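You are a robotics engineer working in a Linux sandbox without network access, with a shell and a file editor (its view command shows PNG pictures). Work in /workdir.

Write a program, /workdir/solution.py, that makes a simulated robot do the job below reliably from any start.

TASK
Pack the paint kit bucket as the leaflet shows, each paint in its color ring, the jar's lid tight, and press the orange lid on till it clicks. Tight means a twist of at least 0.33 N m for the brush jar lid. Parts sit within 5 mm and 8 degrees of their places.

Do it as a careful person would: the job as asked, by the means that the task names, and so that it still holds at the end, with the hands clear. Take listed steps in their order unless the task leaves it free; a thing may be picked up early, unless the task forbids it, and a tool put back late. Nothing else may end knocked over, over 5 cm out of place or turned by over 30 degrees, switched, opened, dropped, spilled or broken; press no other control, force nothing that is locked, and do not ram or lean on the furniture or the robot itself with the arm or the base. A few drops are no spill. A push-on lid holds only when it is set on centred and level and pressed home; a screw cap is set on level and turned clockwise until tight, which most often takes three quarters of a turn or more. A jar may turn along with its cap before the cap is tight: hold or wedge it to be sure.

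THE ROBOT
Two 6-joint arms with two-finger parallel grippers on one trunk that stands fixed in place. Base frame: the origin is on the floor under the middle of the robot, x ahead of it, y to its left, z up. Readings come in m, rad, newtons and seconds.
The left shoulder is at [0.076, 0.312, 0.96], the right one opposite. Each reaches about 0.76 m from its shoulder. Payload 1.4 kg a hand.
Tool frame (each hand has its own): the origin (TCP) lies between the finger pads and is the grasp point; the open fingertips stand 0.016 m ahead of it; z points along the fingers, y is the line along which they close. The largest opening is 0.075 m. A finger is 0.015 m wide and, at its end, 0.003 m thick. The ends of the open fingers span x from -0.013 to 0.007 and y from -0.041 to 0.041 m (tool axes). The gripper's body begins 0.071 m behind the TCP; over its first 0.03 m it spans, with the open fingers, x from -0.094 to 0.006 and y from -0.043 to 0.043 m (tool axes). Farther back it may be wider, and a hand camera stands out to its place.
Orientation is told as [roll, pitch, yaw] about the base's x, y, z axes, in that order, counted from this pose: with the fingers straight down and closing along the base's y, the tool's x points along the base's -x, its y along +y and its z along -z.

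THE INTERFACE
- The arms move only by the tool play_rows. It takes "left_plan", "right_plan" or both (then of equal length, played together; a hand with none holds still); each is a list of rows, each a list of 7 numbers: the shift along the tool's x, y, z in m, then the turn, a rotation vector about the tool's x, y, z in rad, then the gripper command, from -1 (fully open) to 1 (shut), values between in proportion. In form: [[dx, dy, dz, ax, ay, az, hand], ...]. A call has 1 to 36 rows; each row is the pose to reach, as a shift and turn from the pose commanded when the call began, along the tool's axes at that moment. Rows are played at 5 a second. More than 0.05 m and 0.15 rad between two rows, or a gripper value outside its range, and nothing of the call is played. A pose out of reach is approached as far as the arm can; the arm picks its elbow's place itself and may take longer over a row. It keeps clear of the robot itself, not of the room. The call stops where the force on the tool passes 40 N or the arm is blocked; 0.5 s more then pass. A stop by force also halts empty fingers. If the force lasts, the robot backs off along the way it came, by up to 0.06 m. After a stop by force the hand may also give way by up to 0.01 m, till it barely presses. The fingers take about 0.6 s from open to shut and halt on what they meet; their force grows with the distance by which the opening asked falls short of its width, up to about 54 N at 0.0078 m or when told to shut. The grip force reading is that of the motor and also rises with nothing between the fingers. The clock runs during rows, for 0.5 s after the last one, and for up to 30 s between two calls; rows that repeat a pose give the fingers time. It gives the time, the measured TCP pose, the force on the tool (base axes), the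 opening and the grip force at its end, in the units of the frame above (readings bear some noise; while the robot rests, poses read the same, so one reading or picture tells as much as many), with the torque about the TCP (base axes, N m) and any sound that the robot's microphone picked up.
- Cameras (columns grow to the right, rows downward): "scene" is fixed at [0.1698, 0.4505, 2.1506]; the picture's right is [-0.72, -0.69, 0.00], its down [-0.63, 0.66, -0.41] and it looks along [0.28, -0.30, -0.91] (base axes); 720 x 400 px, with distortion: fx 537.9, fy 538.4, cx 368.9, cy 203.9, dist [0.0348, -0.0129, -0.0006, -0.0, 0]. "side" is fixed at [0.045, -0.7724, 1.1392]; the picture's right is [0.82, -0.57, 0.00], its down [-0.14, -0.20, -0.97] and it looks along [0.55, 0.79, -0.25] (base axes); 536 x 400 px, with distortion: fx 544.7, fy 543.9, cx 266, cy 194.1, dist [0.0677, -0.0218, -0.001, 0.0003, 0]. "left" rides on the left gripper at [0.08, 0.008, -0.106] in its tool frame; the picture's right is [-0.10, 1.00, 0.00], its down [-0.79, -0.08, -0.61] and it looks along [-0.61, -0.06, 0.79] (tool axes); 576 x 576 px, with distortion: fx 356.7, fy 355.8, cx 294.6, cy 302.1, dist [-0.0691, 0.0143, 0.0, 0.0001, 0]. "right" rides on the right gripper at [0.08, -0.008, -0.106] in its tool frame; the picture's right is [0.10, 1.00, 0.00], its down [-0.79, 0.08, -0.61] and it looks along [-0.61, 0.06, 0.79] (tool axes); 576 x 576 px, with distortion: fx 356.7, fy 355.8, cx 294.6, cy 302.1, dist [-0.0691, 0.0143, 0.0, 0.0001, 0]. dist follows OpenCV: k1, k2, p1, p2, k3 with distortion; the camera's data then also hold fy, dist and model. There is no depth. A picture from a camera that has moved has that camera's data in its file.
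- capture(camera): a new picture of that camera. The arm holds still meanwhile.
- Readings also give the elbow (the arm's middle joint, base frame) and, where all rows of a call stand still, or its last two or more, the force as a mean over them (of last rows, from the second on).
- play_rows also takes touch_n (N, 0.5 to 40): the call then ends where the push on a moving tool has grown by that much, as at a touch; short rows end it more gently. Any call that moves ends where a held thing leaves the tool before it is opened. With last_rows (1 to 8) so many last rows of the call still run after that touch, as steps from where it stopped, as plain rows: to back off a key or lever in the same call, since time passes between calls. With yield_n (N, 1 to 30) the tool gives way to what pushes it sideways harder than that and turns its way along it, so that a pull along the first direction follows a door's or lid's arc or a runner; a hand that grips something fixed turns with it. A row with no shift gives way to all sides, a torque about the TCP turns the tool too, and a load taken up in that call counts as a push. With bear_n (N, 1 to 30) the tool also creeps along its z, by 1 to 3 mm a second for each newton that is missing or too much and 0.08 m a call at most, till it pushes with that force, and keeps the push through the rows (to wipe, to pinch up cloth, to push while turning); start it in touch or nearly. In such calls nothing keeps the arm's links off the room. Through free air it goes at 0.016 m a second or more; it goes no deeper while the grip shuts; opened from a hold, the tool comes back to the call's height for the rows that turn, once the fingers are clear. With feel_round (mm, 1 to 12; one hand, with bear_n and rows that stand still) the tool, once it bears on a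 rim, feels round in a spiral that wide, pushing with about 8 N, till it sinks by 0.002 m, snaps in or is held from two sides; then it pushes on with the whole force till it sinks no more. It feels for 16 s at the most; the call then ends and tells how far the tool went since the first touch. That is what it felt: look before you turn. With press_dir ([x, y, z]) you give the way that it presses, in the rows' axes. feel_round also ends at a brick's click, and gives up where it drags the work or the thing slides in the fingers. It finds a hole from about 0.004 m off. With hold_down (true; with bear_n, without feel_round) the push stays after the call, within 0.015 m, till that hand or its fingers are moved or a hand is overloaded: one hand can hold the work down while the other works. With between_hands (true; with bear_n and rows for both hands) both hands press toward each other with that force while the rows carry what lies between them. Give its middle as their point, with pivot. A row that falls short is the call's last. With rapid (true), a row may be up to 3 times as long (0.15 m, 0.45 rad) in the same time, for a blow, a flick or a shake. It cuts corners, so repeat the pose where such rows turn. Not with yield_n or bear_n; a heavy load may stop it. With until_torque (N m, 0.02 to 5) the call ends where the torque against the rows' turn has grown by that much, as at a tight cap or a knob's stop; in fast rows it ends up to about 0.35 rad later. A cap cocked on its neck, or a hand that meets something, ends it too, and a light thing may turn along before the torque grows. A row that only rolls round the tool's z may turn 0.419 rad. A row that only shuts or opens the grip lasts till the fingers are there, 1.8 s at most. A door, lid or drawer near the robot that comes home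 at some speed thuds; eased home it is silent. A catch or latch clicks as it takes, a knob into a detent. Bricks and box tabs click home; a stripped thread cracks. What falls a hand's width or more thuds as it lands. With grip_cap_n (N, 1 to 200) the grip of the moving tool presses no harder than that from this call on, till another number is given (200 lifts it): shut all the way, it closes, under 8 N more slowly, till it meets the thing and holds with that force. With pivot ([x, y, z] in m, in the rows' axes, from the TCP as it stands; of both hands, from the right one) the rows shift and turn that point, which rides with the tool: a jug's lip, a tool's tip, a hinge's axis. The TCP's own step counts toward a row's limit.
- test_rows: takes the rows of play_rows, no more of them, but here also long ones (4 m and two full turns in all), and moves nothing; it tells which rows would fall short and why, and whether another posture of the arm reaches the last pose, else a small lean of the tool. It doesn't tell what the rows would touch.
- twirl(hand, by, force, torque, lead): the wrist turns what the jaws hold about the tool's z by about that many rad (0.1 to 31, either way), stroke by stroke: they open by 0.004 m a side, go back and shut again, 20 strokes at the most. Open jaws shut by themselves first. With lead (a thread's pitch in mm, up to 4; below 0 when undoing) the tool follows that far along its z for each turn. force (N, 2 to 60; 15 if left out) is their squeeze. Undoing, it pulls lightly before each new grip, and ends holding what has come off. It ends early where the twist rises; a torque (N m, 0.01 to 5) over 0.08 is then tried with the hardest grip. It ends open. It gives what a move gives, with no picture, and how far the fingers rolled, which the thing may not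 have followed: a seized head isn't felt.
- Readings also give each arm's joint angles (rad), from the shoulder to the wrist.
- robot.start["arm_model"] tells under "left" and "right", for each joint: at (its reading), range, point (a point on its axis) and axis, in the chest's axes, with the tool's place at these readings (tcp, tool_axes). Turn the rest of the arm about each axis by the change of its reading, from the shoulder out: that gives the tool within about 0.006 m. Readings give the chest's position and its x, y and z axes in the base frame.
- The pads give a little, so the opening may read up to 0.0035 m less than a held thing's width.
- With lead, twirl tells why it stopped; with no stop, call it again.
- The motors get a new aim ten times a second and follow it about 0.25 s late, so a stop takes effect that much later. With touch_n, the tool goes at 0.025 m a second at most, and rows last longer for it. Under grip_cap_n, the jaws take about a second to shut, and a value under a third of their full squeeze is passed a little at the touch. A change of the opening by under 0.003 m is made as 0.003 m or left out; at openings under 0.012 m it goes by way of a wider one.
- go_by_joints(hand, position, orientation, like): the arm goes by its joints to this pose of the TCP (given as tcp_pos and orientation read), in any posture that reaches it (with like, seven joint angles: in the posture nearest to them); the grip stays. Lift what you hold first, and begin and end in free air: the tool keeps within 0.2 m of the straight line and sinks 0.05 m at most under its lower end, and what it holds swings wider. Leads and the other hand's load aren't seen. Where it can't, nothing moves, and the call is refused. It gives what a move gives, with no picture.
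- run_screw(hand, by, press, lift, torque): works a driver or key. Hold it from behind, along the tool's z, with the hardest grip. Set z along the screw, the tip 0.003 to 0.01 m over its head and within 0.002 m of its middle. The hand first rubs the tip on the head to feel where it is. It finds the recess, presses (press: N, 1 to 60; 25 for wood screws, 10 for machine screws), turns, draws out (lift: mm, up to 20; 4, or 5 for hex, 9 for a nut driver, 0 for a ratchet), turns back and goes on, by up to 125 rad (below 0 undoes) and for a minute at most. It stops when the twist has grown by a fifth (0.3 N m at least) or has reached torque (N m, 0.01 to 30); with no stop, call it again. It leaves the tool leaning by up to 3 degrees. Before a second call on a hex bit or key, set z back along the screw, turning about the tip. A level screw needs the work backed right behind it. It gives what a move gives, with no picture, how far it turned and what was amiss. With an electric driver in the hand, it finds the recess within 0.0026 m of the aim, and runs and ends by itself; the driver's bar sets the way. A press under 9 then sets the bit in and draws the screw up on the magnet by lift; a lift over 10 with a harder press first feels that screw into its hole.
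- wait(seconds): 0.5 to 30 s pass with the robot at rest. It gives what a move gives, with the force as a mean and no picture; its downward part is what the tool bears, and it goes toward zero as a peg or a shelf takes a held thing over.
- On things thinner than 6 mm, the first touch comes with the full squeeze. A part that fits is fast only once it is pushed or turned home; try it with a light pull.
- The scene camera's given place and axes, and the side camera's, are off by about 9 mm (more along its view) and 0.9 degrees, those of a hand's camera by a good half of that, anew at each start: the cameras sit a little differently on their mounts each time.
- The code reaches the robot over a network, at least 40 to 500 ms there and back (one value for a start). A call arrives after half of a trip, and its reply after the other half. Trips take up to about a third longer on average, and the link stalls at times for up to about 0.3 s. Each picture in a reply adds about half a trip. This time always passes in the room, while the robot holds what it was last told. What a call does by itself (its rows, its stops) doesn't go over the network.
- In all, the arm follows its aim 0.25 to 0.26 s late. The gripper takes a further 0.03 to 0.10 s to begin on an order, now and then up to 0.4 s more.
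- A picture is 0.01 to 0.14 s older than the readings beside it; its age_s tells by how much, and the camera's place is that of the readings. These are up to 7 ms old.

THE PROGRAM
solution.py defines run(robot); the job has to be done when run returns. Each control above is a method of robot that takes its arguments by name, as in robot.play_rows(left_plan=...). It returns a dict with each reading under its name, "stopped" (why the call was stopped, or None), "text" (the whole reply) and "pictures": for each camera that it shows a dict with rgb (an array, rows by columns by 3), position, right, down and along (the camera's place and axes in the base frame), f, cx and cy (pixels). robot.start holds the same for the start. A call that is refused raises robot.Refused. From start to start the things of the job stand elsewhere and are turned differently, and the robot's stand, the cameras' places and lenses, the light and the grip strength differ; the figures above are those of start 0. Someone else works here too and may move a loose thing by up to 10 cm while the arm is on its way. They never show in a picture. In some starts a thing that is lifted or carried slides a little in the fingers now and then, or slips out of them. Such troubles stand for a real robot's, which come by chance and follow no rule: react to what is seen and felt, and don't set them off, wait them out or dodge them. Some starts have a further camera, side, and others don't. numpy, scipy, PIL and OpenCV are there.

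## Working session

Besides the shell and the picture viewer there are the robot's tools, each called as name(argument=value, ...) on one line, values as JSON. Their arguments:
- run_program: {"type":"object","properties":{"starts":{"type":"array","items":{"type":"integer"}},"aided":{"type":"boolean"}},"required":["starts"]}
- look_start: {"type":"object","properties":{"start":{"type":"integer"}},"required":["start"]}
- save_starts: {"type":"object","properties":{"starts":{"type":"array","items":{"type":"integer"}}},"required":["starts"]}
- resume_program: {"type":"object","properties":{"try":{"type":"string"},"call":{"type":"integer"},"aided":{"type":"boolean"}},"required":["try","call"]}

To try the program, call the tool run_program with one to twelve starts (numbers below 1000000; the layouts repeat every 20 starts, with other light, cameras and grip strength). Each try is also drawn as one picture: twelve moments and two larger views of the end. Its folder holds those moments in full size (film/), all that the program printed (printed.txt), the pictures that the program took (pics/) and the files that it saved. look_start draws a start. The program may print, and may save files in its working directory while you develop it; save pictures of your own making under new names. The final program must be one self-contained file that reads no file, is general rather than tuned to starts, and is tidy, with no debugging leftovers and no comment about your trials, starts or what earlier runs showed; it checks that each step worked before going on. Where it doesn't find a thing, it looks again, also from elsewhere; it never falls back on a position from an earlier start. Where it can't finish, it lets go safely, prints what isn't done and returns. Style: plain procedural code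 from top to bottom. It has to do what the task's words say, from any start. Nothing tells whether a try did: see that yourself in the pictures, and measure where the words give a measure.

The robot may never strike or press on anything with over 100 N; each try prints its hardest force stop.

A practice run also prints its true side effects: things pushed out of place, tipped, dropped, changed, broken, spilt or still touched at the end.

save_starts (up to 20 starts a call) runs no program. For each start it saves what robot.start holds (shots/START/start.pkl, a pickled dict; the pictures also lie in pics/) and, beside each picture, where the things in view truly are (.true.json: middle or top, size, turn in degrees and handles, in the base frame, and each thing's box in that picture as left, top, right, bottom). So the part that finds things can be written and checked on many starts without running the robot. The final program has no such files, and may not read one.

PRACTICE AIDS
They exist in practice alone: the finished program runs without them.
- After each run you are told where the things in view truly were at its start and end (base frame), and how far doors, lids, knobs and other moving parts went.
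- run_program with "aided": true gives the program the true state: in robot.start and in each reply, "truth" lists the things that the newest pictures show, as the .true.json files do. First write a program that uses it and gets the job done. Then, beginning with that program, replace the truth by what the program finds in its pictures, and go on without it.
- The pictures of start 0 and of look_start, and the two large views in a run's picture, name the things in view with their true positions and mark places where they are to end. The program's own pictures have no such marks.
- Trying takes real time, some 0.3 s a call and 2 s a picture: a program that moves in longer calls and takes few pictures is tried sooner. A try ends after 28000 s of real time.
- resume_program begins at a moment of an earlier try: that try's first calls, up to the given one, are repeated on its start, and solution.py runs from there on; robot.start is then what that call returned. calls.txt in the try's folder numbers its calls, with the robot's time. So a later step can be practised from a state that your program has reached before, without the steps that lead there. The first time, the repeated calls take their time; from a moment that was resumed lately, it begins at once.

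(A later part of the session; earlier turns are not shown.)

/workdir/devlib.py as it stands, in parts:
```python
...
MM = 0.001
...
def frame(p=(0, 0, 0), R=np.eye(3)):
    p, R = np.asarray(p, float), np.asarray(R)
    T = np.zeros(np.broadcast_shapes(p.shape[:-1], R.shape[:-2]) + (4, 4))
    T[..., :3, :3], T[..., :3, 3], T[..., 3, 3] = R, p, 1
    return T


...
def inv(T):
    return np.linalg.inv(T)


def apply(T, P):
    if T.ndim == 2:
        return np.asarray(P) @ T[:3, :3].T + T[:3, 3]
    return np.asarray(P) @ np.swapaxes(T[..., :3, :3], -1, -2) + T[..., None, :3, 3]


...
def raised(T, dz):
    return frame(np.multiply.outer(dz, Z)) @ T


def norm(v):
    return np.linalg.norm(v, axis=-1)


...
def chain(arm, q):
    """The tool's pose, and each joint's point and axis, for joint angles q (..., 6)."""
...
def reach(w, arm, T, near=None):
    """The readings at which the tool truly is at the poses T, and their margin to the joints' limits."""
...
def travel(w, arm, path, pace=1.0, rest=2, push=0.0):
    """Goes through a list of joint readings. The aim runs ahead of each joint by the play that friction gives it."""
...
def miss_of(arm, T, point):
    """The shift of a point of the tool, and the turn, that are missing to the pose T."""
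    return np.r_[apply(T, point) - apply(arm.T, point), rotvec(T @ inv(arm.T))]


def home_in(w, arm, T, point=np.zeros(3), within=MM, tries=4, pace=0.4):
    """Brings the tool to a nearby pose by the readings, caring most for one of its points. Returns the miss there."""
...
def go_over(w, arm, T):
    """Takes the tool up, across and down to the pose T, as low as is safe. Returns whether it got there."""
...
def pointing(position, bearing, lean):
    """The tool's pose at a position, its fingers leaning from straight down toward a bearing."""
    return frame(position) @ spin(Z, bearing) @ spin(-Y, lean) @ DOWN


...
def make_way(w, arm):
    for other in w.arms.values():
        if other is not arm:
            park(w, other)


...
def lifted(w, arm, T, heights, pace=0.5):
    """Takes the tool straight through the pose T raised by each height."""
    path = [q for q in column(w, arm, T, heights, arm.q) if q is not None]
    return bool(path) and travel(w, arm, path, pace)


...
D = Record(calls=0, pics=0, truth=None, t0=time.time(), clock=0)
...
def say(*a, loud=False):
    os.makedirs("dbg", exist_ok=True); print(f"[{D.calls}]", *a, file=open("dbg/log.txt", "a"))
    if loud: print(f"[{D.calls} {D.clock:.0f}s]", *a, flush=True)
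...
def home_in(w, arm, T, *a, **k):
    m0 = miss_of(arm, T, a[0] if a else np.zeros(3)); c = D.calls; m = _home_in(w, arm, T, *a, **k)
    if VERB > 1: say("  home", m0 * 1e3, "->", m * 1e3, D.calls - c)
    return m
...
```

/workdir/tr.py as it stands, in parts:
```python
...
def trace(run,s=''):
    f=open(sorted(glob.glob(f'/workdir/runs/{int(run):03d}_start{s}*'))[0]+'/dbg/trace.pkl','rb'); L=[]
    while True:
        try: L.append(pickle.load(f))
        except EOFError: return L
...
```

```bash
cd /workdir; cat src/i_lids.py src/j_job.py src/z_dev.py; cat build.py; cat tmp/xh.py; cat tmp/x3.py
```

```text
# ---------------------------------------------------------------- the jar's lid

TIGHT = 0.55
MEETING = frame((0.44, -0.01, 0.235)) @ spin(Z, 45 * DEG) @ spin(-Y, 35 * DEG)


def swing(w, arm, T, axis, start, end, push=0.0, pace=0.6):
    """Takes the tool through the pose T, turned about the z axis of a frame from one angle to another."""
    poses = axis @ spin(Z, between(start, end, 1 + int(abs(end - start) / 0.15))) @ inv(axis) @ T
    return travel(w, arm, [arm.q, *reach(w, arm, poses, arm.q)[0]], pace, push=push)


def stroke_start(w):
    """The tool's pose on the jar's lid from which it has room for one stroke between the bucket's walls."""
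    return pointing(apply(w.things["cap"].T, [0, 0, 0.0135]), yaw_of(w.things["bucket"].T) + 62 * DEG, -12 * DEG) @ frame(-PAD)


def screw_down(w):
    """Turns the lid down in short strokes, pressing so that the jar stays. Returns whether the fingers still hold it."""
    arm, cap, stroke = w.arms["right"], w.things["cap"], 26 * DEG
    plan = Record(arm=arm, tool=stroke_start(w), width=0.045, opening=0.051)
    if not approach(w, "cap", plan) or not clasp(w, plan):
        return False
    for _ in range(11):
        tool, axis = stroke_start(w), frame(cap.T[:3, 3])
        swing(w, arm, tool, axis, 0, -stroke, push=13)
        ease(w, arm)
        set_fingers(w, arm, plan.opening)
        swing(w, arm, tool, axis, -stroke, -4 * DEG)
        loosen(w, w.things["bucket"].slot, 1.5 * MM * ON_MAT)
        look(w, arm.name)
        home_in(w, arm, stroke_start(w), PAD, 1.5 * MM)
        if not clasp(w, plan):
            return False
    put(w, "cap", "jar", w.things["jar"].T @ frame(0.064 * Z), ON_MAT * 0.3)
    return True


def twist_of(w, arm, axis):
    """The torque with which the hand turns clockwise about the z axis of a frame, as the motors tell it."""
    return np.array(w.reply[arm.name + "_torque"]) @ axis[:3, 2]


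def twist_tight(w, arm, jar, free):
    """Turns the lid of the held jar, gripping anew as needed, till the torque is there. Returns whether it is."""
    for _ in range(10):
        start = arm.T
        for _ in range(14):
            swing(w, arm, arm.T, jar.T, 0, -3 * DEG, pace=0.3)
            if twist_of(w, arm, jar.T) - free > TIGHT:
                print(f"the jar's lid is tight: {twist_of(w, arm, jar.T) - free:.2f} N m")
                return True
        ease(w, arm)
        set_fingers(w, arm, 0.056)
        swing(w, arm, start, jar.T, -35 * DEG, 0)
        set_fingers(w, arm, 0)
        if not still_held(arm):
            break
    return False


def tighten(w):
    """Lifts the jar by its lid to the other hand, which holds it for the last twist. Returns whether the lid is tight."""
    right, left, jar = w.arms["right"], w.arms["left"], w.things["jar"]
    put(w, "jar", "right", jar.T, IN_HAND)
    right.holds, grasp = "jar", inv(jar.T) @ right.T
    lifted(w, right, right.T, between(0, 0.15, 6))
    turned = spin(Z, 15 * DEG + yaw_of(grasp @ DOWN))
    travel(w, right, reach(w, right, MEETING @ inv(turned) @ grasp, right.q)[0], 0.6)
    hold = turned @ pointing([0, 0, 0.024], -110 * DEG, 100 * DEG) @ frame(-PAD)
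    left.grip = -1.0
    tight = False
    if go_over(w, left, jar.T @ hold @ frame(-0.08 * Z)) and shows(look(w, "left"), ["jar"]):
        hold = jar.T @ hold
        home_in(w, left, hold @ frame(-0.06 * Z), within=2 * MM)
        travel(w, left, reach(w, left, hold @ frame(np.outer([-0.03, 0], Z)), left.q)[0], 0.5)
        swing(w, right, right.T, jar.T, 0, -5 * DEG, pace=0.3)
        free = twist_of(w, right, jar.T)
        set_fingers(w, left, 0)
        tight = abs(left.opening - 0.041) < 0.004 and twist_tight(w, right, jar, free)
        ease(w, right)
        set_fingers(w, left, 0.075)
        travel(w, left, reach(w, left, hold @ frame(np.outer([-0.03, -0.09], Z)), left.q)[0], 0.7)
        loosen(w, jar.slot, IN_HAND * MM)
    else:
        put(w, "cap", "right", w.things["cap"].T, IN_HAND)
        put(w, "jar", "caddy", seat_pose(w, SEATS["jar"]), IN_HAND)
        right.holds = "cap"
    park(w, left)
    return tight


def close_jar(w):
    for _ in range(4):
        carry(w, "cap", seat_for)
        tight = screw_down(w) and tighten(w)
        carry(w, "jar", seat_for)
        if tight:
            return
    raise RuntimeError("the jar's lid is not tight")


# ---------------------------------------------------------------- the bucket's lid

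def draw_near(w):
    """Hooks two open fingers behind the lid's handle and draws it over the mat toward the robot."""
    lid = w.things["lid"]
    arm = w.arms["left" if lid.T[1, 3] > 0 else "right"]
    leans = np.arange(25, 65, 3) * DEG
    hooks = np.array([pointing([0.014 + 0.02 * np.tan(a), 0, 0.022], 0, a) @ frame([-7 * MM, 0, -14 * MM]) for a in leans])
    fine = np.min([reach(w, arm, raised(lid.T @ hooks, dz))[1] for dz in (0, 0.05)], 0) > 0.08
    hook = hooks[fine.argmax()]
    make_way(w, arm)
    arm.grip = 1 - 0.06 / 0.0375
    start = lid.T
    if not go_over(w, arm, raised(lid.T @ hook, 0.05)) or not shows(observe(w, arm), ["lid"]):
        lid.doubted = True
    if lid.doubted or norm(lid.T[:3, 3] - start[:3, 3]) > 0.015:
        return
    home_in(w, arm, raised(lid.T @ hook, 0.035), within=2 * MM)
    lifted(w, arm, lid.T @ hook, [0.015, 0])
    home_in(w, arm, lid.T @ hook, within=1.5 * MM)
    goal = frame([0.485, np.sign(lid.T[1, 3]) * 0.28, 0])
    way = nudged(lid.T, between(np.zeros(6), gap(lid.T, goal @ frame(-0.008 * X)), 10))
    travel(w, arm, reach(w, arm, way @ hook, arm.q)[0], 0.3)
    lifted(w, arm, frame(0.006 * X) @ arm.T, [0, 0.025, 0.05])
    put(w, "lid", None, goal, 8 * ON_MAT * [1, 1, 1, 1, 1, 0.4])
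    observe(w, arm)


def close_bucket(w):
    for _ in range(4):
        settle_doubts(w)
        things = known(w, ["lid"])
        plan = plan_carry(w, "lid", holds_now(w, "lid", things), SEATS["lid"], things)
        if not plan:
            draw_near(w)
        elif take(w, "lid", plan):
            arm = plan.arm
            seat = bring_in(w, arm, SEATS["lid"])
            say("seat", seat is not None); tr2(w)
            for push in (8, 14, 20, 26, 32):
                travel(w, arm, [arm.q], push=push); say(push, short_of(w, arm, SEATS["lid"], 0) * 1e3, ft(w, arm)); tr2(w)
            let_go(w, arm, "bucket", IN_HAND)
            lifted(w, arm, arm.T, [0.02, 0.045]); observe(w, arm); tr2(w)
            park(w, arm)
            return
# ---------------------------------------------------------------- the job

def seat_mm(parent, position, entry, drop=0, hands=HANDS):
    return seat_on(parent, frame(np.multiply(position, MM)), entry * MM, drop * MM, hands)


SEATS = {"caddy": seat_mm("bucket", (0, 0, 4), 94, 8),
         "jar": seat_mm("caddy", (*HOLES["jar"][:2], 4), 24, 12),
         "cap": seat_mm("jar", (0, 0, 66), 10, hands=["right"]),
         **{name: seat_mm("caddy", (*HOLES[name][:2], 4), 24, 12) for name in ("varnish", *PAINTS)},
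         "tray": seat_mm("bucket", (0, 0, 98.5), 37),
         "brush 1": seat_mm("tray", (46, 0, 3), 9), "brush 2": seat_mm("tray", (-46, 0, 3), 9),
         "dauber 1": seat_mm("tray", (0, 66, 3), 9), "dauber 2": seat_mm("tray", (0, -66, 3), 9),
         "lid": seat_mm("bucket", (0, 0, 124), 11.5)}
WORK_PLACE = frame((0.455, -0.03, 0))


def end_pose(name):
    return end_pose(SEATS[name].parent) @ SEATS[name].local if name in SEATS else WORK_PLACE


def staged(w, name):
    """The other things as they will stand when this one's turn comes."""
    before = ["bucket", *list(SEATS)[:list(SEATS).index(name)]]
    return [posed(w, other, end_pose(other)) for other in before] + known(w, [*before, name])


def end_seat(name):
    return seat_on(None, end_pose(name), SEATS[name].entry, SEATS[name].drop, SEATS[name].hands)


def waiting_spot(w, name):
    return stopover(w, name, end_seat(name), known(w, [name]), staged(w, name))


def clear_for_bucket(w, name):
    """Sets a small thing aside if it is in the bucket's way, or could not be packed from where it is."""
    thing, then = w.things[name], staged(w, name)
    in_the_way = room(then[:1], apply(thing.T, thing.skin)).min() < 0.015
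    if in_the_way or not plan_carry(w, name, holds_now(w, name, then), end_seat(name), then):
        carry(w, name, waiting_spot)


def seat_for(w, name):
    return SEATS.get(name, seat_on(None, WORK_PLACE))


def pack(w, name):
    if name == "lid":
        close_bucket(w)
    elif name == "cap":
        close_jar(w)
    else:
        carry(w, name, seat_for)


def steps(w):
    small = sorted((name for name in SEATS if name not in LARGE), key=lambda n: (n in HOLES, -w.things[n].high[1]))
    return [(clear_for_bucket, name) for name in small] + [(pack, name) for name in ("bucket", *SEATS)]


def run(robot):
    w = new_world(robot)
    survey(w)
    for action, name in steps(w):
        action(w, name)
import pickle, time, os, sys, traceback, copy
np.set_printoptions(precision=1, suppress=True, linewidth=200)
import ctypes
    for f in ("scipy_openblas_set_num_threads64_", "scipy_openblas_set_num_threads", "openblas_set_num_threads"):
        getattr(ctypes.CDLL(l), f, lambda n: 0)(1)
cv2.setNumThreads(1)
RESUME = None; STOP = 99; VERB = 1; AFTER = None
D = Record(calls=0, pics=0, truth=None, t0=time.time(), clock=0)
TRUE = {"caddy": "paint caddy", "varnish": "varnish bottle", "jar": "brush jar", "tray": "brush tray", "cap": "brush jar lid", "lid": "paint kit lid", "brush": "short foam brush", "dauber": "sponge dauber"}
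class Spy:
    def __init__(s, r): s.r = r; s.start = r.start; s.Refused = r.Refused
    def __getattr__(s, k):
        def f(**a):
            D.calls += 1; r = getattr(s.r, k)(**a); D.clock = r.get("time_s", D.clock); D.last = r
            if r.get("truth") and k == "capture": D.truth = r["truth"]
            extra = [l for l in r["text"].split("\n") if any(x in l.lower() for x in ("sound", "heard", "reach", "stopped", "short"))]
            if r["stopped"] or extra or VERB > 2: say("  !", k, {x: y for x, y in a.items() if "plan" not in x and x != "press_dir"}, (" | ".join(extra) or str(r["stopped"]))[:170])
            return r
        return f
def say(*a, loud=False):
    os.makedirs("dbg", exist_ok=True); print(f"[{D.calls}]", *a, file=open("dbg/log.txt", "a"))
    if loud: print(f"[{D.calls} {D.clock:.0f}s]", *a, flush=True)
def snapshot(w):
    return dict(x=w.x, P=w.P, level=w.level, arms=w.arms, cameras=w.cameras, calls=D.calls, pics=D.pics, extra={k: v for k, v in vars(w).items() if k not in ("robot", "x", "P", "level", "arms", "cameras", "things", "reply")},
                things={n: {k: v for k, v in vars(t).items() if k not in ("shape", "skin", "G", "low", "high")} for n, t in w.things.items()})
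def restore(s, robot=None):
    w = Record(robot=robot, x=s["x"].copy(), P=s["P"].copy(), level=s["level"], arms=copy.deepcopy(s["arms"]), cameras=s["cameras"], things={}, reply=None, **s["extra"])
    for n, shape in kit_shapes().items():
        skin = skin_of(shape); w.things[n] = Record(shape=shape, skin=skin, low=skin.min(0), high=skin.max(0), **{"doubted": False, **s["things"][n]})
    for a in w.arms.values(): a.strain = getattr(a, "strain", np.zeros(6))
    refresh(w, w.x); D.calls, D.pics = s["calls"], s["pics"]
    return w
def overlay(w, pic, k=1.0):
    T = known(w); E = visible_edges(pic, pic.C, T, T); uv = project(pic, pic.C, E.P)
    im = cv2.resize(np.clip(pic.image * (0.7 + 0.3 * pic.clear[..., None]) * 1.2, 0, 255).astype("u1"), None, fx=k, fy=k, interpolation=cv2.INTER_CUBIC)
    if len(uv):
        off, sure = find_edges(pic, uv, E.n, E.step, 2)
        for u, o, s in zip(uv, off, sure): cv2.circle(im, tuple(int(round(v)) for v in (u + .5) * k - .5), 1, (0, 255, 0) if s > .3 and abs(o) < 1.2 else (255, 0, 255), -1)
    return im
def true_of(w, name):
    if not D.truth or name in ("mat", "bucket"): return None
    t = w.things[name]; c = apply(inv(node_of(w, "base", w.x)[0]) @ t.T, (t.low + t.high) / 2)
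    L = [e for e in (D.truth["things"] if isinstance(D.truth, dict) else D.truth) if e["name"] == TRUE.get(name.split()[0], "travel paint")]
    if not L: return None
    e = min(L, key=lambda e: norm(e["centre"] - c)); return (c - e["centre"]) * 1e3, e
_take_picture, _look, _put, _travel, _home_in = take_picture, look, put, travel, home_in
def take_picture(w, camera):
    p = w.robot.capture(camera=camera)["pictures"][camera]; D.pics += 1
    os.makedirs("dbg", exist_ok=True); s = snapshot(w); s["P"] = s["P"].astype("f4"); s["truth"] = D.truth; s["camera"] = camera
    s["picture"] = {**p, "rgb": cv2.imencode(".png", p["rgb"])[1]}
    pickle.dump(s, open(f"dbg/p{D.pics:03d}.pkl", "wb"))
    return prepare(w, camera, p)
def look(w, camera):
    pic = _look(w, camera); S = pic.support; arm = w.arms.get(camera)
    cv2.imwrite(f"dbg/p{D.pics:03d}.jpg", overlay(w, pic)[..., ::-1], [1, 85])
    o = f"  look {D.pics} {camera[0]} all {np.average([v[0] for v in S.values()], weights=[v[1] for v in S.values()]) if S else 0:.2f}"
    o += " low:" + ",".join(f"{n}{v[0]:.1f}/{v[1]}" for n, v in S.items() if v[0] < 0.4 and v[1] > 15 and n != "mat")
    n = getattr(D, "focus", None)
    if n:
        o += f" | {n} {S.get(n, (0, 0))[0]:.2f}/{S.get(n, (0, 0))[1]}"; a = true_of(w, n); par = getattr(D, "parent", None); b = true_of(w, par) if par and w.things[n].parent else None
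        if a: o += f" err {a[0] - b[0]} rel" if b else f" err {a[0]}"; o += f" tilt {tilt_of(w.things[n].T) / DEG:.1f}/{a[1]['tilt']}"
    if VERB: say(o)
    return pic
def home_in(w, arm, T, *a, **k):
    m0 = miss_of(arm, T, a[0] if a else np.zeros(3)); c = D.calls; m = _home_in(w, arm, T, *a, **k)
    if VERB > 1: say("  home", m0 * 1e3, "->", m * 1e3, D.calls - c)
    return m
_play = play
def play(w, arm, aims, **o):
    a0, q0, T0 = arm.aim.copy(), arm.q.copy(), arm.T; r = _play(w, arm, aims, **o); os.makedirs("dbg", exist_ok=True)
    pickle.dump(dict(call=D.calls, hand=arm.name, a0=a0, q0=q0, T0=T0, aims=np.array(aims), q=arm.q, aim=arm.aim, side=arm.side, T=arm.T, holds=arm.holds, o=o,
                     reply={k: v for k, v in w.reply.items() if k not in ("pictures", "truth")}), open("dbg/trace.pkl", "ab"))
    return r
_set_fingers = set_fingers
def set_fingers(w, arm, opening):
    _set_fingers(w, arm, opening)
    if opening == 0: say(f"  shut {arm.opening * 1e3:.1f}")
def wrap_fn(name, before=None, show=lambda r: r):
    f = globals()[name]
    def g(w, *a, **k):
        if before: before(w, *a, **k)
        r = f(w, *a, **k); say(name, "->", show(r)); return r
    globals()[name] = g
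_lower = lower
def lower(w, arm, seat, aside, feel):
    m0 = short_of(w, arm, seat, 0)[:3]; f0 = w.reply[arm.name + "_ft_force"][2]; r = _lower(w, arm, seat, aside, feel)
    say("  lower", r, "aside", aside[:2] * 1e3, "from", -m0 * 1e3, "to", -short_of(w, arm, seat, 0)[:3] * 1e3, f"drop {seat.drop * 1e3:.0f} Fz {f0}->{w.reply[arm.name + '_ft_force'][2]}"); return r
_feel_in = feel_in
def feel_in(w, arm):
    p = arm.T[:3, 3].copy(); _feel_in(w, arm); say("  feel moved", (arm.T[:3, 3] - p) * 1e3)
def _b_take(w, name, plan):
    D.focus = name; g = plan.tool
    say(f"take {name} at {w.things[name].T[:3, 3] * 1e3} {plan.arm.name} merit {plan.merit:.1f} lean {np.arccos(min(1, -g[2, 2])) / DEG:.0f} bearing {yaw_of(plan.tool @ DOWN) / DEG:.0f}")
def _b_set(w, arm, seat, *a):
    D.parent = seat.parent; say(f"set {arm.holds} w {arm.opening * 1e3:.1f} on {seat.parent} {seat_pose(w, seat)[:3, 3] * 1e3}")
wrap_fn("take", _b_take); wrap_fn("set_down", _b_set); wrap_fn("hunt", lambda w, n: say("hunt", n)); wrap_fn("locate")
for _n in ("screw_down", "twist_tight", "tighten", "draw_near"): wrap_fn(_n)
def run(robot):
    spy = Spy(robot)
    if RESUME:
        w = restore(pickle.load(open(f"/workdir/runs/{RESUME[0]}/dbg/s{RESUME[1]}.pkl", "rb")), spy); first = RESUME[-1]
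    else:
        w = new_world(spy); survey(w); first = 0
        say("survey", " ".join(f"{t.name}{t.T[:2, 3] * 1e3}" for t in known(w)), f"cpu {time.time() - D.t0:.0f}")
    os.makedirs("dbg", exist_ok=True)
    try:
        for i, (action, name) in enumerate(steps(w)):
            if i < first: continue
            pickle.dump(snapshot(w), open(f"dbg/s{i}.pkl", "wb")); D.focus = None
            if i >= STOP: say("STOP", i); break
            say(f"== STEP {i} {action.__name__[:4]} {name} real {time.time() - D.t0:.0f}"); action(w, name)
        if AFTER: AFTER(w)
    except Exception:
        say(traceback.format_exc()[-700:]); print(traceback.format_exc()[-120:]); pickle.dump(snapshot(w), open("dbg/send.pkl", "wb"))
    say("END real", round(time.time() - D.t0), loud=True)
import sys,glob
parts=[open(f).read().rstrip('\n') for f in sorted(glob.glob('/workdir/src/[a-y]_*.py'))]
open('/workdir/lib.py','w').write('\n\n\n'.join(parts)+'\n')
if len(sys.argv)>1 and sys.argv[1]=='final': open('/workdir/solution.py','w').write('\n\n\n'.join(parts)+'\n')
elif len(sys.argv)>1:
    parts.append(open('/workdir/src/z_dev.py').read())
    for a in sys.argv[1:]:
        if a.endswith('.py'): parts.append(open(a).read())
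        elif '=' in a: parts.append(a)
    open('/workdir/solution.py','w').write('\n\n\n'.join(parts)+'\n')
def tru(w, cam="right"):
    w.robot.capture(camera=cam); L = D.truth["things"] if isinstance(D.truth, dict) else D.truth
    return {e["name"]: e for e in L}
def ft(w, arm):
    r = w.reply; return f"F{np.array(r[arm.name + '_ft_force'])} Mz {r[arm.name + '_torque'][2]:.2f} b{yaw_of(arm.T @ DOWN) / DEG:.0f} o{arm.opening * 1e3:.1f}"
def tr2(w):
    E = tru(w, "scene"); say("   ", [(np.array(E[k]["centre"]) * 1e3, E[k]["yaw"], E[k]["tilt"]) for k in ("paint kit lid", "paint kit bucket") if k in E])
def rel(w):
    E = tru(w, "right"); c, j, b = E.get("brush jar lid"), E.get("brush jar"), E.get("paint caddy")
    return " ".join(f"{n} {np.array(e['centre']) * 1e3} y{e['yaw']} t{e['tilt']}" for n, e in (("cap", c), ("jar", j), ("cad", b)) if e)
def screw_down(w):
    arm, cap, stroke = w.arms["right"], w.things["cap"], 26 * DEG
    plan = Record(arm=arm, tool=stroke_start(w), width=0.045, opening=0.051)
    approach(w, "cap", plan); clasp(w, plan)
    for _ in range(5):
        tool, axis = stroke_start(w), frame(cap.T[:3, 3]); say("clasped", rel(w))
        swing(w, arm, tool, axis, 0, -stroke, push=13); say("turned ", rel(w), ft(w, arm))
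        ease(w, arm)
        set_fingers(w, arm, plan.opening); say("opened ", rel(w))
        swing(w, arm, tool, axis, -stroke, -4 * DEG)
        loosen(w, w.things["bucket"].slot, 1.5 * MM * ON_MAT)
        look(w, arm.name)
        m = home_in(w, arm, stroke_start(w), PAD, 1.5 * MM); say("homed  ", rel(w), m[:3] * 1e3)
        clasp(w, plan)
    put(w, "cap", "right", cap.T, IN_HAND); arm.holds = "cap"
    for k in range(3):
        feel_in(w, arm); say(rel(w))
    raise RuntimeError("done")
```

```bash
cd /workdir; cat off.py tr.py sm lg sub.py m.py; ls runs | tail -8; ls runs/028_start0 runs/029* | head -40
```

```text
import sys,glob,subprocess,os
parts=[open(f).read() for f in sorted(glob.glob('/workdir/src/[a-y]_*.py'))]+[open('/workdir/src/z_dev.py').read()]
open('/workdir/devlib.py','w').write('\n\n'.join(parts)); sys.path.insert(0,'/workdir')
from devlib import *
import devlib
def rundir(run,s=''): return sorted(glob.glob(f'/workdir/runs/{run:03d}_start{s}*'))[0]
def load(run,key,s=''):
    return restore(pickle.load(open(f'{rundir(run,s)}/dbg/s{key}.pkl','rb')))
def loadpic(run,n,s=''):
    S=pickle.load(open(f'{rundir(run,s)}/dbg/p{n:03d}.pkl','rb')); S['P']=S['P'].astype(float); w=restore(S); D.truth=S['truth']
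    p=dict(S['picture']); p['rgb']=cv2.imdecode(p['rgb'],1); return w,prepare(w,S['camera'],p)
def save(ims,cols=3):
    h=max(i.shape[0] for i in ims); w=max(i.shape[1] for i in ims); ims=[np.pad(i,((0,h-i.shape[0]),(0,w-i.shape[1]),(0,0))) for i in ims]
    cols=min(cols,len(ims)); ims+=[ims[0]*0]*(-len(ims)%cols)
    cv2.imwrite('/workdir/tmp/a.png',np.vstack([np.hstack(ims[i:i+cols]) for i in range(0,len(ims),cols)])[...,::-1])
import sys,glob,pickle,numpy as np
np.set_printoptions(suppress=True,linewidth=220)
def trace(run,s=''):
    f=open(sorted(glob.glob(f'/workdir/runs/{int(run):03d}_start{s}*'))[0]+'/dbg/trace.pkl','rb'); L=[]
    while True:
        try: L.append(pickle.load(f))
        except EOFError: return L
if __name__=='__main__':
    I=lambda v:' '.join(f'{x:4.0f}' for x in v)
    for t in trace(sys.argv[1],sys.argv[4] if len(sys.argv)>4 else ''):
        if int(sys.argv[2])<=t['call']<=int(sys.argv[3]):
            h=t['hand']; print(t['call'],h[0],f"{len(t['aims']):2d}",'dq',I((t['q']-t['q0'])*1e3),'|lag',I((t['aims'][-1]-t['q'])*1e3),'|dT',I((t['T'][:3,3]-t['T0'][:3,3])*1e3),'|F',I(t['reply'][h+'_ft_force']),'|q',' '.join(f'{x:.2f}' for x in t['q']))
#!/bin/bash
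# sm run [start]: compact summary of a log
for d in /workdir/runs/$(printf %03d $1)_start${2:-*}; do echo "#### $d"; python3 - $d/dbg/log.txt <<'P'
import sys,re
o=''
for l in open(sys.argv[1]):
    m=re.match(r'\[(\d+)\] +(.*)',l)
    if not m: continue
    c,t=m.groups()
    if t.startswith('== STEP'):
        p=t.split()
        if o.endswith('] '): o=o[:o.rfind('\n')]
        o+=f"\n{p[2]} {' '.join(p[4:-2])} [{c}] "
    elif t.startswith('take') and ' at ' in t: p=t.split(); o+=f"{p[-7][0].upper()}{p[-3]}/{p[-1]} "
    elif t=='take -> False': o+=f'TAKE-FAIL[{c}] '
    elif t=='set_down -> False': o+=f'SET-FAIL[{c}] '
    elif t.startswith('lower'): o+='x' if 'False' in t else 'v '
    elif t.startswith('set ') and 'None' in t: o+='->('+' '.join(x.split('.')[0] for x in re.findall(r'-?[\d.]+',t[t.index('['):])[:2])+') '
    elif t.startswith('hunt') and '->' not in t: o+=t+' '
    elif t.startswith('feel'): o+='f'
    elif t.startswith(('screw_down','lift_jar','tighten','draw_near')): o+=t.replace(' -> ',':').replace(':True','').replace(':None','')+' '
    elif t.startswith('!'): o+='{'+t[2:90]+'} ' if 'feel_round' not in t else ''
    elif t.startswith(('END','NOTE')): o+=t+' '
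    elif t.startswith(('Trace','~')) : o+='ERR '
print(o); L=open(sys.argv[1]).read().split('\n'); print(*[l for l in L if 'Error' in l][-1:])
P
done
#!/bin/bash
# lg run [start] -> log
cat /workdir/runs/$(printf %03d $1)_start$2*/dbg/log.txt | sed 's/ low: |/ |/; s/ low:$//; s/  */ /g; s/\[ /[/g'
def sub(f,a,b,n=1):
    f='/workdir/src/'+f if '/' not in f else f
    s=open(f).read(); assert s.count(a)>=1,(f,a); open(f,'w').write(s.replace(a,b) if n==0 else s.replace(a,b,n))
import sys,glob,cv2,numpy as np
# usage: m.py run n1 n2 ... [crop=x0,y0,x1,y1] [k=scale] [raw]
run=glob.glob(f'/workdir/runs/{int(sys.argv[1]):03d}_*'+''.join(a[2:] for a in sys.argv if a.startswith('s=')))[0]; crop=None;k=None;ims=[];cols=3
for a in sys.argv[2:]:
    if a.startswith('crop='): crop=[int(v) for v in a[5:].split(',')]
    if a.startswith('k='): k=float(a[2:])
    if a.startswith('c='): cols=int(a[2:])
for a in sys.argv[2:]:
    if a.isdigit():
        if 'raw' in sys.argv:
            import pickle; sys.path.insert(0,'/workdir'); im=cv2.imdecode(pickle.load(open(f'{run}/dbg/p{int(a):03d}.pkl','rb'))['picture']['rgb'],1)[...,::-1].copy()
        else: im=cv2.imread(f'{run}/dbg/p{int(a):03d}.jpg')
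        if crop: im=im[crop[1]:crop[3],crop[0]:crop[2]]
        elif im.shape[0]==576: im=im[:500]
        im=cv2.resize(im,None,fx=k or .8,fy=k or .8,interpolation=cv2.INTER_AREA if (k or .8)<1 else cv2.INTER_CUBIC); cv2.putText(im,a,(4,16),0,.5,(0,255,255),1); ims.append(im)
h=max(i.shape[0] for i in ims); w=max(i.shape[1] for i in ims); ims=[np.pad(i,((0,h-i.shape[0]),(0,w-i.shape[1]),(0,0))) for i in ims]
cols=min(cols,len(ims)); ims+=[ims[0]*0]*(-len(ims)%cols)
cv2.imwrite('/workdir/tmp/a.png',np.vstack([np.hstack(ims[i:i+cols]) for i in range(0,len(ims),cols)]))
024_start2
024_start3
024_start4
025_start0
026_start0
027_start0
028_start0
029_start0
runs/028_start0:
calls.txt
dbg
film
film.png
pics
printed.txt
solution.py

runs/029_start0:
calls.txt
dbg
film
film.png
pics
printed.txt
solution.py
```

```bash
cd /workdir; cat > tmp/x4.py <<'E'
def bob(w, arm, T, lift=0.01, least=0.008, pace=0.4):
    above, target = reach(w, arm, raised(T, np.array([lift, 0])), arm.q)[0]
    run = target - above
    run = np.where(np.abs(run) > least, run, least * np.where(np.abs(run) > 0.003, np.sign(run), np.where(arm.side != 0, arm.side, 1)))
    travel(w, arm, [target - run, target], pace)
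def AFTER(w):
    rng = np.random.default_rng(1); P = np.array([0, 0, 0.07])
    for hand, pos, b, lean in (("right", (0.49, -0.06, 0.2), 0.5, 0.3), ("left", (0.49, 0.03, 0.2), -0.7, 0.4)):
        arm = w.arms[hand]; make_way(w, arm); T0 = pointing(np.array(pos), b, lean); go_over(w, arm, T0)
        P = apply(inv(T0), T0[:3, 3] - 0.07 * Z)
        for mode in ("home1", "bob", "bobslow", "bobbig"):
            E = []
            for k in range(14):
                T = frame(rng.normal(size=3) * [2.5, 2.5, 0] * MM) @ T0
                if mode == "home1": home_in(w, arm, T, P, 0.1 * MM, tries=1)
                elif mode == "bob": bob(w, arm, T)
                elif mode == "bobslow": bob(w, arm, T, pace=0.08)
                else: bob(w, arm, T, 0.015, 0.02, 0.2)
                E.append(np.r_[miss_of(arm, T, P)[:3], reach(w, arm, T, arm.q)[0][0] - arm.q] * 1e3)
            E = np.array(E); say(hand, mode, "mean", E[1:].mean(0), "rms", np.sqrt((E[1:] ** 2).mean(0)), "xy", norm(E[:, :2]))
E
python build.py dev STOP=16 "RESUME=('015_start0',16)" tmp/x4.py
```

```text
(no output)
```

resume_program(try="015_start0", call=353)

```text
start 0: the program ran to its end; ended at 901 s after 117 calls; force stops 0; side effects: none; picture: runs/030_start0/film.png
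truly, at the start (base frame, m): paint caddy middle [0.505, -0.29, 0.791], turned -90.0 degrees; travel paint middle [0.455, 0.253, 0.79], turned -16.0 degrees; travel paint middle [0.525, 0.385, 0.79], turned 95.0 degrees; travel paint middle [0.455, 0.385, 0.79], turned -90.0 degrees; travel paint middle [0.525, 0.253, 0.79], turned 169.0 degrees; travel paint middle [0.455, 0.187, 0.79], turned 21.0 degrees; travel paint middle [0.455, 0.319, 0.79], turned -53.0 degrees; varnish bottle middle [0.525, 0.319, 0.79], turned -10.0 degrees; brush jar middle [0.525, 0.187, 0.787], turned -90.0 degrees; brush tray middle [0.68, -0.295, 0.766], turned -90.0 degrees; short foam brush middle [0.445, -0.01, 0.757], turned -90.0 degrees; sponge dauber middle [0.45, -0.14, 0.764], turned -90.0 degrees; short foam brush middle [0.5, -0.01, 0.757], turned -90.0 degrees; sponge dauber middle [0.515, -0.14, 0.764], turned -90.0 degrees; brush jar lid middle [0.455, 0.13, 0.757], turned -90.0 degrees; paint kit lid middle [0.665, 0.285, 0.768], turned -90.0 degrees
truly, at the end (base frame, m): paint caddy middle [0.454, -0.023, 0.795], turned -91.0 degrees; travel paint middle [0.455, 0.253, 0.79], turned -16.0 degrees; travel paint middle [0.525, 0.385, 0.79], turned 95.0 degrees; travel paint middle [0.455, 0.385, 0.79], turned -90.0 degrees; travel paint middle [0.525, 0.253, 0.79], turned 169.0 degrees; travel paint middle [0.455, 0.187, 0.79], turned 21.0 degrees; travel paint middle [0.455, 0.319, 0.79], turned -53.0 degrees; varnish bottle middle [0.525, 0.319, 0.79], turned -10.0 degrees; brush jar middle [0.417, -0.09, 0.795], turned -106.0 degrees; brush tray middle [0.68, -0.295, 0.766], turned -90.0 degrees; short foam brush middle [0.574, -0.252, 0.757], turned -89.0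 degrees; sponge dauber middle [0.412, -0.395, 0.764], turned -90.0 degrees; short foam brush middle [0.452, -0.43, 0.757], turned -178.0 degrees; sponge dauber middle [0.458, -0.395, 0.764], turned -40.0 degrees; brush jar lid middle [0.571, -0.421, 0.757], turned -152.0 degrees; paint kit lid middle [0.665, 0.285, 0.768], turned -90.0 degrees
[470 901s] END real 199
```

```bash
cd /workdir; ./lg 30
```

```text
[353] STOP 16
[370] right home1 mean [-0.2 -0.3 -0.1 -0.4 0.5 -0.8 1.4 -0.4 -0.6] rms [2. 2.3 1.4 3.4 14.5 25.9 19.9 1.9 5.2] xy [5.9 2. 2.8 3.8 1.8 4.5 2.1 0.7 1. 1.1 3.8 5. 3.1 3.7]
[384] right bob mean [0. 0. -0.2 -0. 0.6 -0.2 -0. 0.1 0.5] rms [1.5 2.2 2.5 4.7 5.5 11.8 8.8 2.2 3.9] xy [4. 0.6 1. 2.4 4.6 2.9 2.4 3.7 1.5 0.7 0.8 4.9 0.5 2.7]
[398] right bobslow mean [0.1 -0.2 -0. -0.2 -0.4 0.9 -0.5 0.4 -0.2] rms [1. 1.2 0.8 3.4 4.7 9.3 5.6 2.2 1.5] xy [5.2 2.2 2.5 0.6 0.9 0.8 2.4 1.6 0.4 1.9 0.5 2.2 0.5 1.6]
[412] right bobbig mean [0.1 0. -0.1 -0.2 -0.1 0.4 -0.7 -0.3 0.2] rms [0.7 0.4 0.7 1.4 6.1 10.7 7.7 4.4 2.1] xy [0.5 0.3 0.5 0.5 1.2 1.5 0.1 0.7 0.6 1. 0.7 1. 0.9 1.1]
[428] left home1 mean [0.1 -0. -0. 0. 8.6 -16.2 10.8 0.1 -0.3] rms [1.4 2.1 1.8 4.1 19.4 32.7 21.1 2. 2.9] xy [6. 3.4 3.7 2.3 4. 1.3 2.7 2.1 1.5 1.3 1.4 1.6 3. 2.1]
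[442] left bob mean [-0.1 0.2 -0.7 -0.3 1.3 -0.1 0.3 -0.2 0.2] rms [1. 1.4 5.4 2.3 12. 14.1 8.9 2. 2.1] xy [2.8 0.8 1.9 2.7 1.9 2.2 2.5 1.8 0.3 0.7 0.1 2. 1.6 1.3]
[456] left bobslow mean [0.1 0. 0.1 -0.2 -0.9 1.1 -0.8 -0.3 -0.2] rms [1.2 1.1 4.1 2.5 8. 8.2 4.8 3. 3.1] xy [2.3 1.3 1.7 1.7 1.2 2.3 1.2 0.8 0.3 1.3 1.4 2.3 2.6 1.8]
[470] left bobbig mean [0.1 -0.1 0.1 0.2 1.1 -2.4 1.4 0.4 0.1] rms [0.6 0.7 2.5 1.8 7.1 15.4 10.7 3.3 2.4] xy [1.5 1. 1.3 0.6 0.6 0.8 1.3 0.7 0.6 0.6 1.1 0.3 1.2 0.8]
[470] END real 199
```

```bash
cd /workdir; cat > tmp/x4.py <<'E'
def bob(w, arm, T, lift, least, pace):
    above, target = reach(w, arm, raised(T, np.array([lift, 0])), arm.q)[0]
    run = target - above
    signs = np.array(np.meshgrid(*[[1, -1]] * 6)).reshape(6, -1).T
    runs = np.where(np.abs(run) > least, run, least * signs)
    off = apply(chain(arm, target - runs)[0], [(0, 0, 0.05), (0, 0, -0.07)]) - apply(chain(arm, above)[0], [(0, 0, 0.05), (0, 0, -0.07)])
    cost = norm(off).max(1) + 0.0005 * (np.sign(runs) != arm.side).sum(1)
    D.dev = off[cost.argmin()]
    travel(w, arm, [target - runs[cost.argmin()], target], pace)
def AFTER(w):
    rng = np.random.default_rng(1)
    for hand, pos, b, lean in (("right", (0.43, -0.08, 0.2), 0.5, 0.1), ("left", (0.47, 0.03, 0.19), -0.7, 0.4)):
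        arm = w.arms[hand]; make_way(w, arm); T0 = pointing(np.array(pos), b, lean); go_over(w, arm, T0)
        P = apply(inv(T0), T0[:3, 3] - 0.07 * Z); say(arm.q * 1e3)
        for mode in ((0.015, 0.02, 0.2), (0.015, 0.012, 0.2), (0.015, 0.02, 0.08), (0.015, 0.02, 0.5), (0.025, 0.02, 0.2), (0.008, 0.015, 0.1)):
            E = []
            for k in range(10):
                T = frame(rng.normal(size=3) * [2, 2, 0] * MM) @ T0
                bob(w, arm, T, *mode); m = miss_of(arm, T, P)[:3]; e = reach(w, arm, T, arm.q)[0][0] - arm.q; m2 = m
                if k % 3 == 2:
                    lifted(w, arm, arm.T, [-0.007], 0.2); m2 = miss_of(arm, raised(T, -0.007), P)[:3]
                E.append(np.r_[m, e, m2 - m] * 1e3)
            E = np.array(E); say(hand, mode, "rms", np.sqrt((E[:, :9] ** 2).mean(0)), "xy", norm(E[:, :2]), "\n    drift", *E[2::3, 9:], "dev", *D.dev * 1e3)
E
python build.py dev STOP=16 "RESUME=('015_start0',16)" tmp/x4.py
```

```text
(no output)
```

resume_program(try="015_start0", call=353)

```text
start 0: the program ran to its end; ended at 1022 s after 161 calls; force stops 0; side effects: none; picture: runs/031_start0/film.png
truly, at the start (base frame, m): paint caddy middle [0.505, -0.29, 0.791], turned -90.0 degrees; travel paint middle [0.455, 0.253, 0.79], turned -16.0 degrees; travel paint middle [0.525, 0.385, 0.79], turned 95.0 degrees; travel paint middle [0.455, 0.385, 0.79], turned -90.0 degrees; travel paint middle [0.525, 0.253, 0.79], turned 169.0 degrees; travel paint middle [0.455, 0.187, 0.79], turned 21.0 degrees; travel paint middle [0.455, 0.319, 0.79], turned -53.0 degrees; varnish bottle middle [0.525, 0.319, 0.79], turned -10.0 degrees; brush jar middle [0.525, 0.187, 0.787], turned -90.0 degrees; brush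 tray middle [0.68, -0.295, 0.766], turned -90.0 degrees; short foam brush middle [0.445, -0.01, 0.757], turned -90.0 degrees; sponge dauber middle [0.45, -0.14, 0.764], turned -90.0 degrees; short foam brush middle [0.5, -0.01, 0.757], turned -90.0 degrees; sponge dauber middle [0.515, -0.14, 0.764], turned -90.0 degrees; brush jar lid middle [0.455, 0.13, 0.757], turned -90.0 degrees; paint kit lid middle [0.665, 0.285, 0.768], turned -90.0 degrees
truly, at the end (base frame, m): paint caddy middle [0.454, -0.023, 0.795], turned -91.0 degrees; travel paint middle [0.455, 0.253, 0.79], turned -16.0 degrees; travel paint middle [0.525, 0.385, 0.79], turned 95.0 degrees; travel paint middle [0.455, 0.385, 0.79], turned -90.0 degrees; travel paint middle [0.525, 0.253, 0.79], turned 169.0 degrees; travel paint middle [0.455, 0.187, 0.79], turned 21.0 degrees; travel paint middle [0.455, 0.319, 0.79], turned -53.0 degrees; varnish bottle middle [0.525, 0.319, 0.79], turned -10.0 degrees; brush jar middle [0.417, -0.09, 0.795], turned -106.0 degrees; brush tray middle [0.68, -0.295, 0.766], turned -90.0 degrees; short foam brush middle [0.574, -0.252, 0.757], turned -89.0 degrees; sponge dauber middle [0.412, -0.395, 0.764], turned -90.0 degrees; short foam brush middle [0.452, -0.43, 0.757], turned -178.0 degrees; sponge dauber middle [0.458, -0.395, 0.764], turned -40.0 degrees; brush jar lid middle [0.571, -0.421, 0.757], turned -152.0 degrees; paint kit lid middle [0.665, 0.285, 0.768], turned -90.0 degrees
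[514 1022s] END real 225
```

```bash
cd /workdir; ./lg 31
```

```text
[353] STOP 16
[356] [557. 710.4 977.3 1281.2 1535.1 82.9]
[369] right (0.015, 0.02, 0.2) rms [1.3 1.6 1. 1.9 5.1 8.7 4.2 3.8 2.2] xy [3.7 2.3 1.2 0.8 2. 3. 0.5 1.1 1.5 1.9] 
 drift [0.2 0.1 0.5] [-1.8 -1.6 -1.2] [-2.2 -1.2 -2.3] dev [-2.3 2.9 -2.5] [-2.8 5. -2.4]
[382] right (0.015, 0.012, 0.2) rms [0.9 1.2 1.1 3.4 5.2 9.1 6.3 0.7 2.1] xy [0.7 2.6 0.7 1. 0.3 1.4 0. 0.9 3.4 0.3] 
 drift [-0.7 -0.8 -1.2] [-0.2 -0.2 0.1] [-0.3 -0.2 0.3] dev [-1.2 1.8 -0.1] [-1.8 2.9 -0.1]
[395] right (0.015, 0.02, 0.08) rms [0.9 0.7 0.5 1.8 4.7 8. 5.3 2.7 3.9] xy [1. 1.7 1.1 0.8 0.4 1.9 1. 1.4 1.2 0.6] 
 drift [-0.5 -0. -0.2] [-0.8 -0.4 -0.7] [-0.6 -0.3 0. ] dev [-2.3 3. -2.3] [-2.8 5. -2.2]
[408] right (0.015, 0.02, 0.5) rms [1.1 1.1 0.9 2.8 4.2 7.2 3.9 3.4 3.1] xy [0.7 1.7 1.6 1. 1.7 0.5 2.3 2.3 1.2 0.7] 
 drift [-0.2 -0.2 0. ] [-0.6 -0.3 1.2] [1.4 0.4 0.2] dev [-2.3 3. -2.5] [-2.7 5. -2.3]
[421] right (0.025, 0.02, 0.2) rms [0.7 1. 1. 2.3 6. 11.9 8.7 2.8 3. ] xy [1.1 0.3 0.9 0.9 0.3 1.2 2.3 1.7 1.1 0.9] 
 drift [-0.4 -0.1 0.5] [-0. -0. 1.3] [-0.5 -0.2 0.9] dev [-2.1 3.1 -0.2] [-3.1 4.8 -0.1]
[434] right (0.008, 0.015, 0.1) rms [0.5 0.7 0.6 1.6 2.9 5.2 3.8 3.9 2.7] xy [1. 0.9 0.7 0.7 0.7 0.6 0.9 1.2 1. 0.7] 
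 drift [-0.9 -0.5 -0.9] [-1.4 -0.7 -1.5] [-0.4 -0.1 0.7] dev [-2. 2.1 -3.7] [-1.9 3.9 -3.5]
[436] [564.6 735.8 1025.3 1034.3 1494.1 -95.4]
[449] left (0.015, 0.02, 0.2) rms [1.6 0.9 2.1 2. 6.7 11.2 7.4 2.9 0.6] xy [4.3 1.3 0.9 0.7 0.7 0.8 0.6 1.1 2.6 1.4] 
 drift [-0.9 0.7 -0.6] [0.2 -0.2 -0.5] [-2.2 1.2 -3.2] dev [-3.1 -4. -4.6] [-3. -5.9 -4. ]
[462] left (0.015, 0.012, 0.2) rms [1. 1. 3.3 2. 3.2 9.7 6.8 2. 2. ] xy [1.1 1.6 0.5 0.9 1.1 0.7 1.7 2.5 1.3 1.9] 
 drift [-0.3 0.2 -0.5] [0.1 -0.2 1.7] [-1.6 0.3 -0.9] dev [-1.7 -2.5 -1.1] [-1.9 -3.4 -0.9]
[475] left (0.015, 0.02, 0.08) rms [1. 0.8 1. 2.4 2.4 5.1 5.9 4. 3. ] xy [0.7 2.2 1.7 1.3 1.4 1. 1.2 0.5 0.7 0.5] 
 drift [-0.7 0.4 -0.6] [-0.9 0.2 -0.9] [0.5 -0.4 -0. ] dev [-3.1 -3.9 -5.7] [-2.8 -5.9 -5. ]
[488] left (0.015, 0.02, 0.5) rms [1.3 1. 5. 4. 8.9 9. 6.9 3.6 2.4] xy [2.3 1.9 1. 0.7 1.4 2. 1.4 1.7 1.7 1.7] 
 drift [-0.2 -0. 0.4] [0.4 0.3 -0.2] [-0.2 -0. -0.2] dev [-3.1 -3.9 -5.6] [-2.8 -5.9 -5. ]
[501] left (0.025, 0.02, 0.2) rms [1.1 0.6 1.7 2.1 5.2 10.1 8. 2.9 2. ] xy [1.6 0.6 0.9 1.1 0.8 1.1 2.3 0.5 1.7 0.8] 
 drift [-0.8 0.5 -0.8] [-1.1 0.8 -2.2] [0.5 -0.6 2.3] dev [-2.7 -4.2 -0.5] [-3.4 -5.6 -0.3]
[514] left (0.008, 0.015, 0.1) rms [0.9 0.9 3.6 2.5 4.2 9.4 7.8 3.5 3.3] xy [0.6 1. 1.7 0.8 1. 1.1 1.8 0.9 1.7 0.9] 
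 drift [-0.1 0.1 1.2] [-0.8 0.3 -0.6] [0.5 -0.2 1.4] dev [-2.6 -2.7 -5.7] [-2. -4.4 -5.1]
[514] END real 225
```

```bash
cd /workdir; python tr.py 31 476 501 | cut -c1-130; python - <<'E'
from tr import *
for t in trace(31):
    if t['call'] in (490,491,492): print(np.round((t['aims']-t['a0'])*1e3).astype(int))
E
```

```text
476 l  6 dq   -6    1  -23   17  -12   -1 |lag   -2  -20   17  -17  -11   10 |dT    2    0    6 |F    4   -2    3 |q 0.54 0.70 1.0
477 l  6 dq    6   25  -44   11    6   -3 |lag   -6   -4   11  -14  -13   10 |dT    6   -3    2 |F    2   -1    1 |q 0.55 0.73 0.9
478 l  6 dq   -2    1   41  -19    1    1 |lag   -6  -14    8   -9  -15   12 |dT   -3    3  -12 |F    4   -3    2 |q 0.55 0.73 1.0
479 l  4 dq   -0    0   29  -28    0    1 |lag   -6  -16   10  -10  -15   11 |dT    0   -0   -7 |F    4   -3    1 |q 0.55 0.73 1.0
480 l  6 dq   -1   -5  -18   24   -2    1 |lag   -7  -28    7   -6  -17    9 |dT   -1    1    7 |F    6   -3    1 |q 0.55 0.72 1.0
481 l  6 dq    3  -21   16   -3    0    3 |lag   -7  -25   -1   -4  -17    7 |dT   -2    1    6 |F    5   -3    0 |q 0.55 0.70 1.0
482 l  6 dq   -6    2  -24   10   -7   -8 |lag   -2  -17    2   -6  -11   12 |dT    4    0    6 |F    4   -3    1 |q 0.54 0.70 1.0
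483 l  4 dq    1   -2   30  -27   -1    2 |lag   -3  -17    4   -9  -10   11 |dT   -0   -0   -7 |F    4   -3    1 |q 0.54 0.70 1.0
484 l  6 dq   13    1  -14   23    9   11 |lag   -5  -22   14  -17  -11    9 |dT   -4   -2    2 |F    4   -3    1 |q 0.56 0.70 1.0
485 l  6 dq  -11    5  -24    4   -3   -7 |lag   -3  -12   14  -15  -10    9 |dT    7    2    6 |F    4   -3    1 |q 0.55 0.71 1.0
486 l  6 dq    8    8   25  -12    6    1 |lag   -8  -19    5   -8  -14    9 |dT   -3    1   -9 |F    4   -3    1 |q 0.55 0.72 1.0
487 l  4 dq   -0   -1   28  -27   -0   -0 |lag   -7  -20    7   -9  -14    9 |dT    0    0   -7 |F    4   -3    2 |q 0.55 0.72 1.0
488 l  6 dq  -17   -6  -22   24  -12   -7 |lag   -2  -24   -2   -0   -9   11 |dT    4    6    8 |F    5   -4    1 |q 0.54 0.71 1.0
489 l 11 dq   20   -4  -14   15   13   15 |lag   -6  -25    3   -7  -13    7 |dT   -3   -5    5 |F    5   -3    0 |q 0.56 0.71 1.0
490 l 10 dq   -5   -1    6   -7   -2   -5 |lag   -7  -27    8   -9  -15    7 |dT    1    2   -1 |F    4   -3    2 |q 0.55 0.71 1.0
491 l 11 dq   -5   10  -17    5   -4   -7 |lag   -7  -20   -5   -1  -15   10 |dT    3    0    1 |F    5   -4    2 |q 0.55 0.72 1.0
492 l  4 dq   -0   -0   26  -27   -0   -0 |lag   -6  -22    1   -3  -15   10 |dT    1   -0   -6 |F    6   -3    2 |q 0.55 0.72 1.0
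493 l 12 dq    4   11  -39   37   -1    5 |lag   -8  -27    6   -8  -13   11 |dT   -0   -1    6 |F    5   -3    2 |q 0.55 0.73 1.0
494 l 11 dq    1  -14   17   -5   -1    4 |lag   -4  -30   14  -17   -8   12 |dT   -2    1    2 |F    5   -4    1 |q 0.55 0.71 1.0
495 l 11 dq    3   -6   15  -21    6    0 |lag   -3  -19   -8    2   -9   13 |dT    2   -1   -0 |F    5   -3    1 |q 0.55 0.71 1.0
496 l  4 dq    0    1   19  -23   -0    0 |lag   -3  -21    5   -4   -9   13 |dT    1   -1   -5 |F    4   -3    1 |q 0.55 0.71 1.0
497 l 11 dq   -3  -14   12   25    2   -1 |lag   -6  -25    2   -8  -14   10 |dT   -6    5    2 |F    4   -2    2 |q 0.55 0.69 1.0
498 l 11 dq    3   16  -41   11   -3    3 |lag   -6  -23    3   -8  -13    9 |dT    5   -4    6 |F    5   -3    1 |q 0.55 0.71 1.0
499 l 11 dq    2    8  -23   12    4   -2 |lag   -8  -25   19  -17  -17   10 |dT    2   -1    4 |F    5   -2    2 |q 0.56 0.72 1.0
500 l  4 dq   -1   -2   41  -35   -0    1 |lag   -7  -26   11  -12  -17    9 |dT   -0    1   -9 |F    5   -4    2 |q 0.56 0.71 1.0
501 l 11 dq   -2    1  -20   26   -4   -3 |lag   -8  -28   11  -13  -16    9 |dT   -1    1    4 |F    6   -4    1 |q 0.55 0.71 1.0
[[  16   51  -46   35   25  -24]
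 [  21   56  -85   69   30  -32]
 [  26   62 -124  102   35  -40]
 [  17   24 -124  107   19  -28]
 [   9   11  -83   72   10  -19]
 [   3    5  -44   38    4  -13]
 [  -3   -1   -5    4   -2   -7]
 [  -5   -3   10   -9   -4   -5]
 [  -5   -3   10   -9   -4   -5]
 [  -5   -3   10   -9   -4   -5]]
[[  16   53  -48   35   24  -23]
 [  20   64  -92   69   28  -29]
 [  24   74 -138  104   33  -36]
 [  28   85 -184  139   37  -42]
 [  14   37 -156  119   14  -22]
 [   8   32 -119   87    9  -17]
 [   3   26  -82   56    4  -11]
 [  -3   20  -45   25   -2   -6]
 [  -5   18  -30   13   -4   -4]
 [  -5   18  -30   13   -4   -4]
 [  -5   18  -30   13   -4   -4]]
[[  0  -2  22 -21   0   0]
 [  0  -2  32 -29   0   0]
 [  0  -2  32 -29   0   0]
 [  0  -2  32 -29   0   0]]
```

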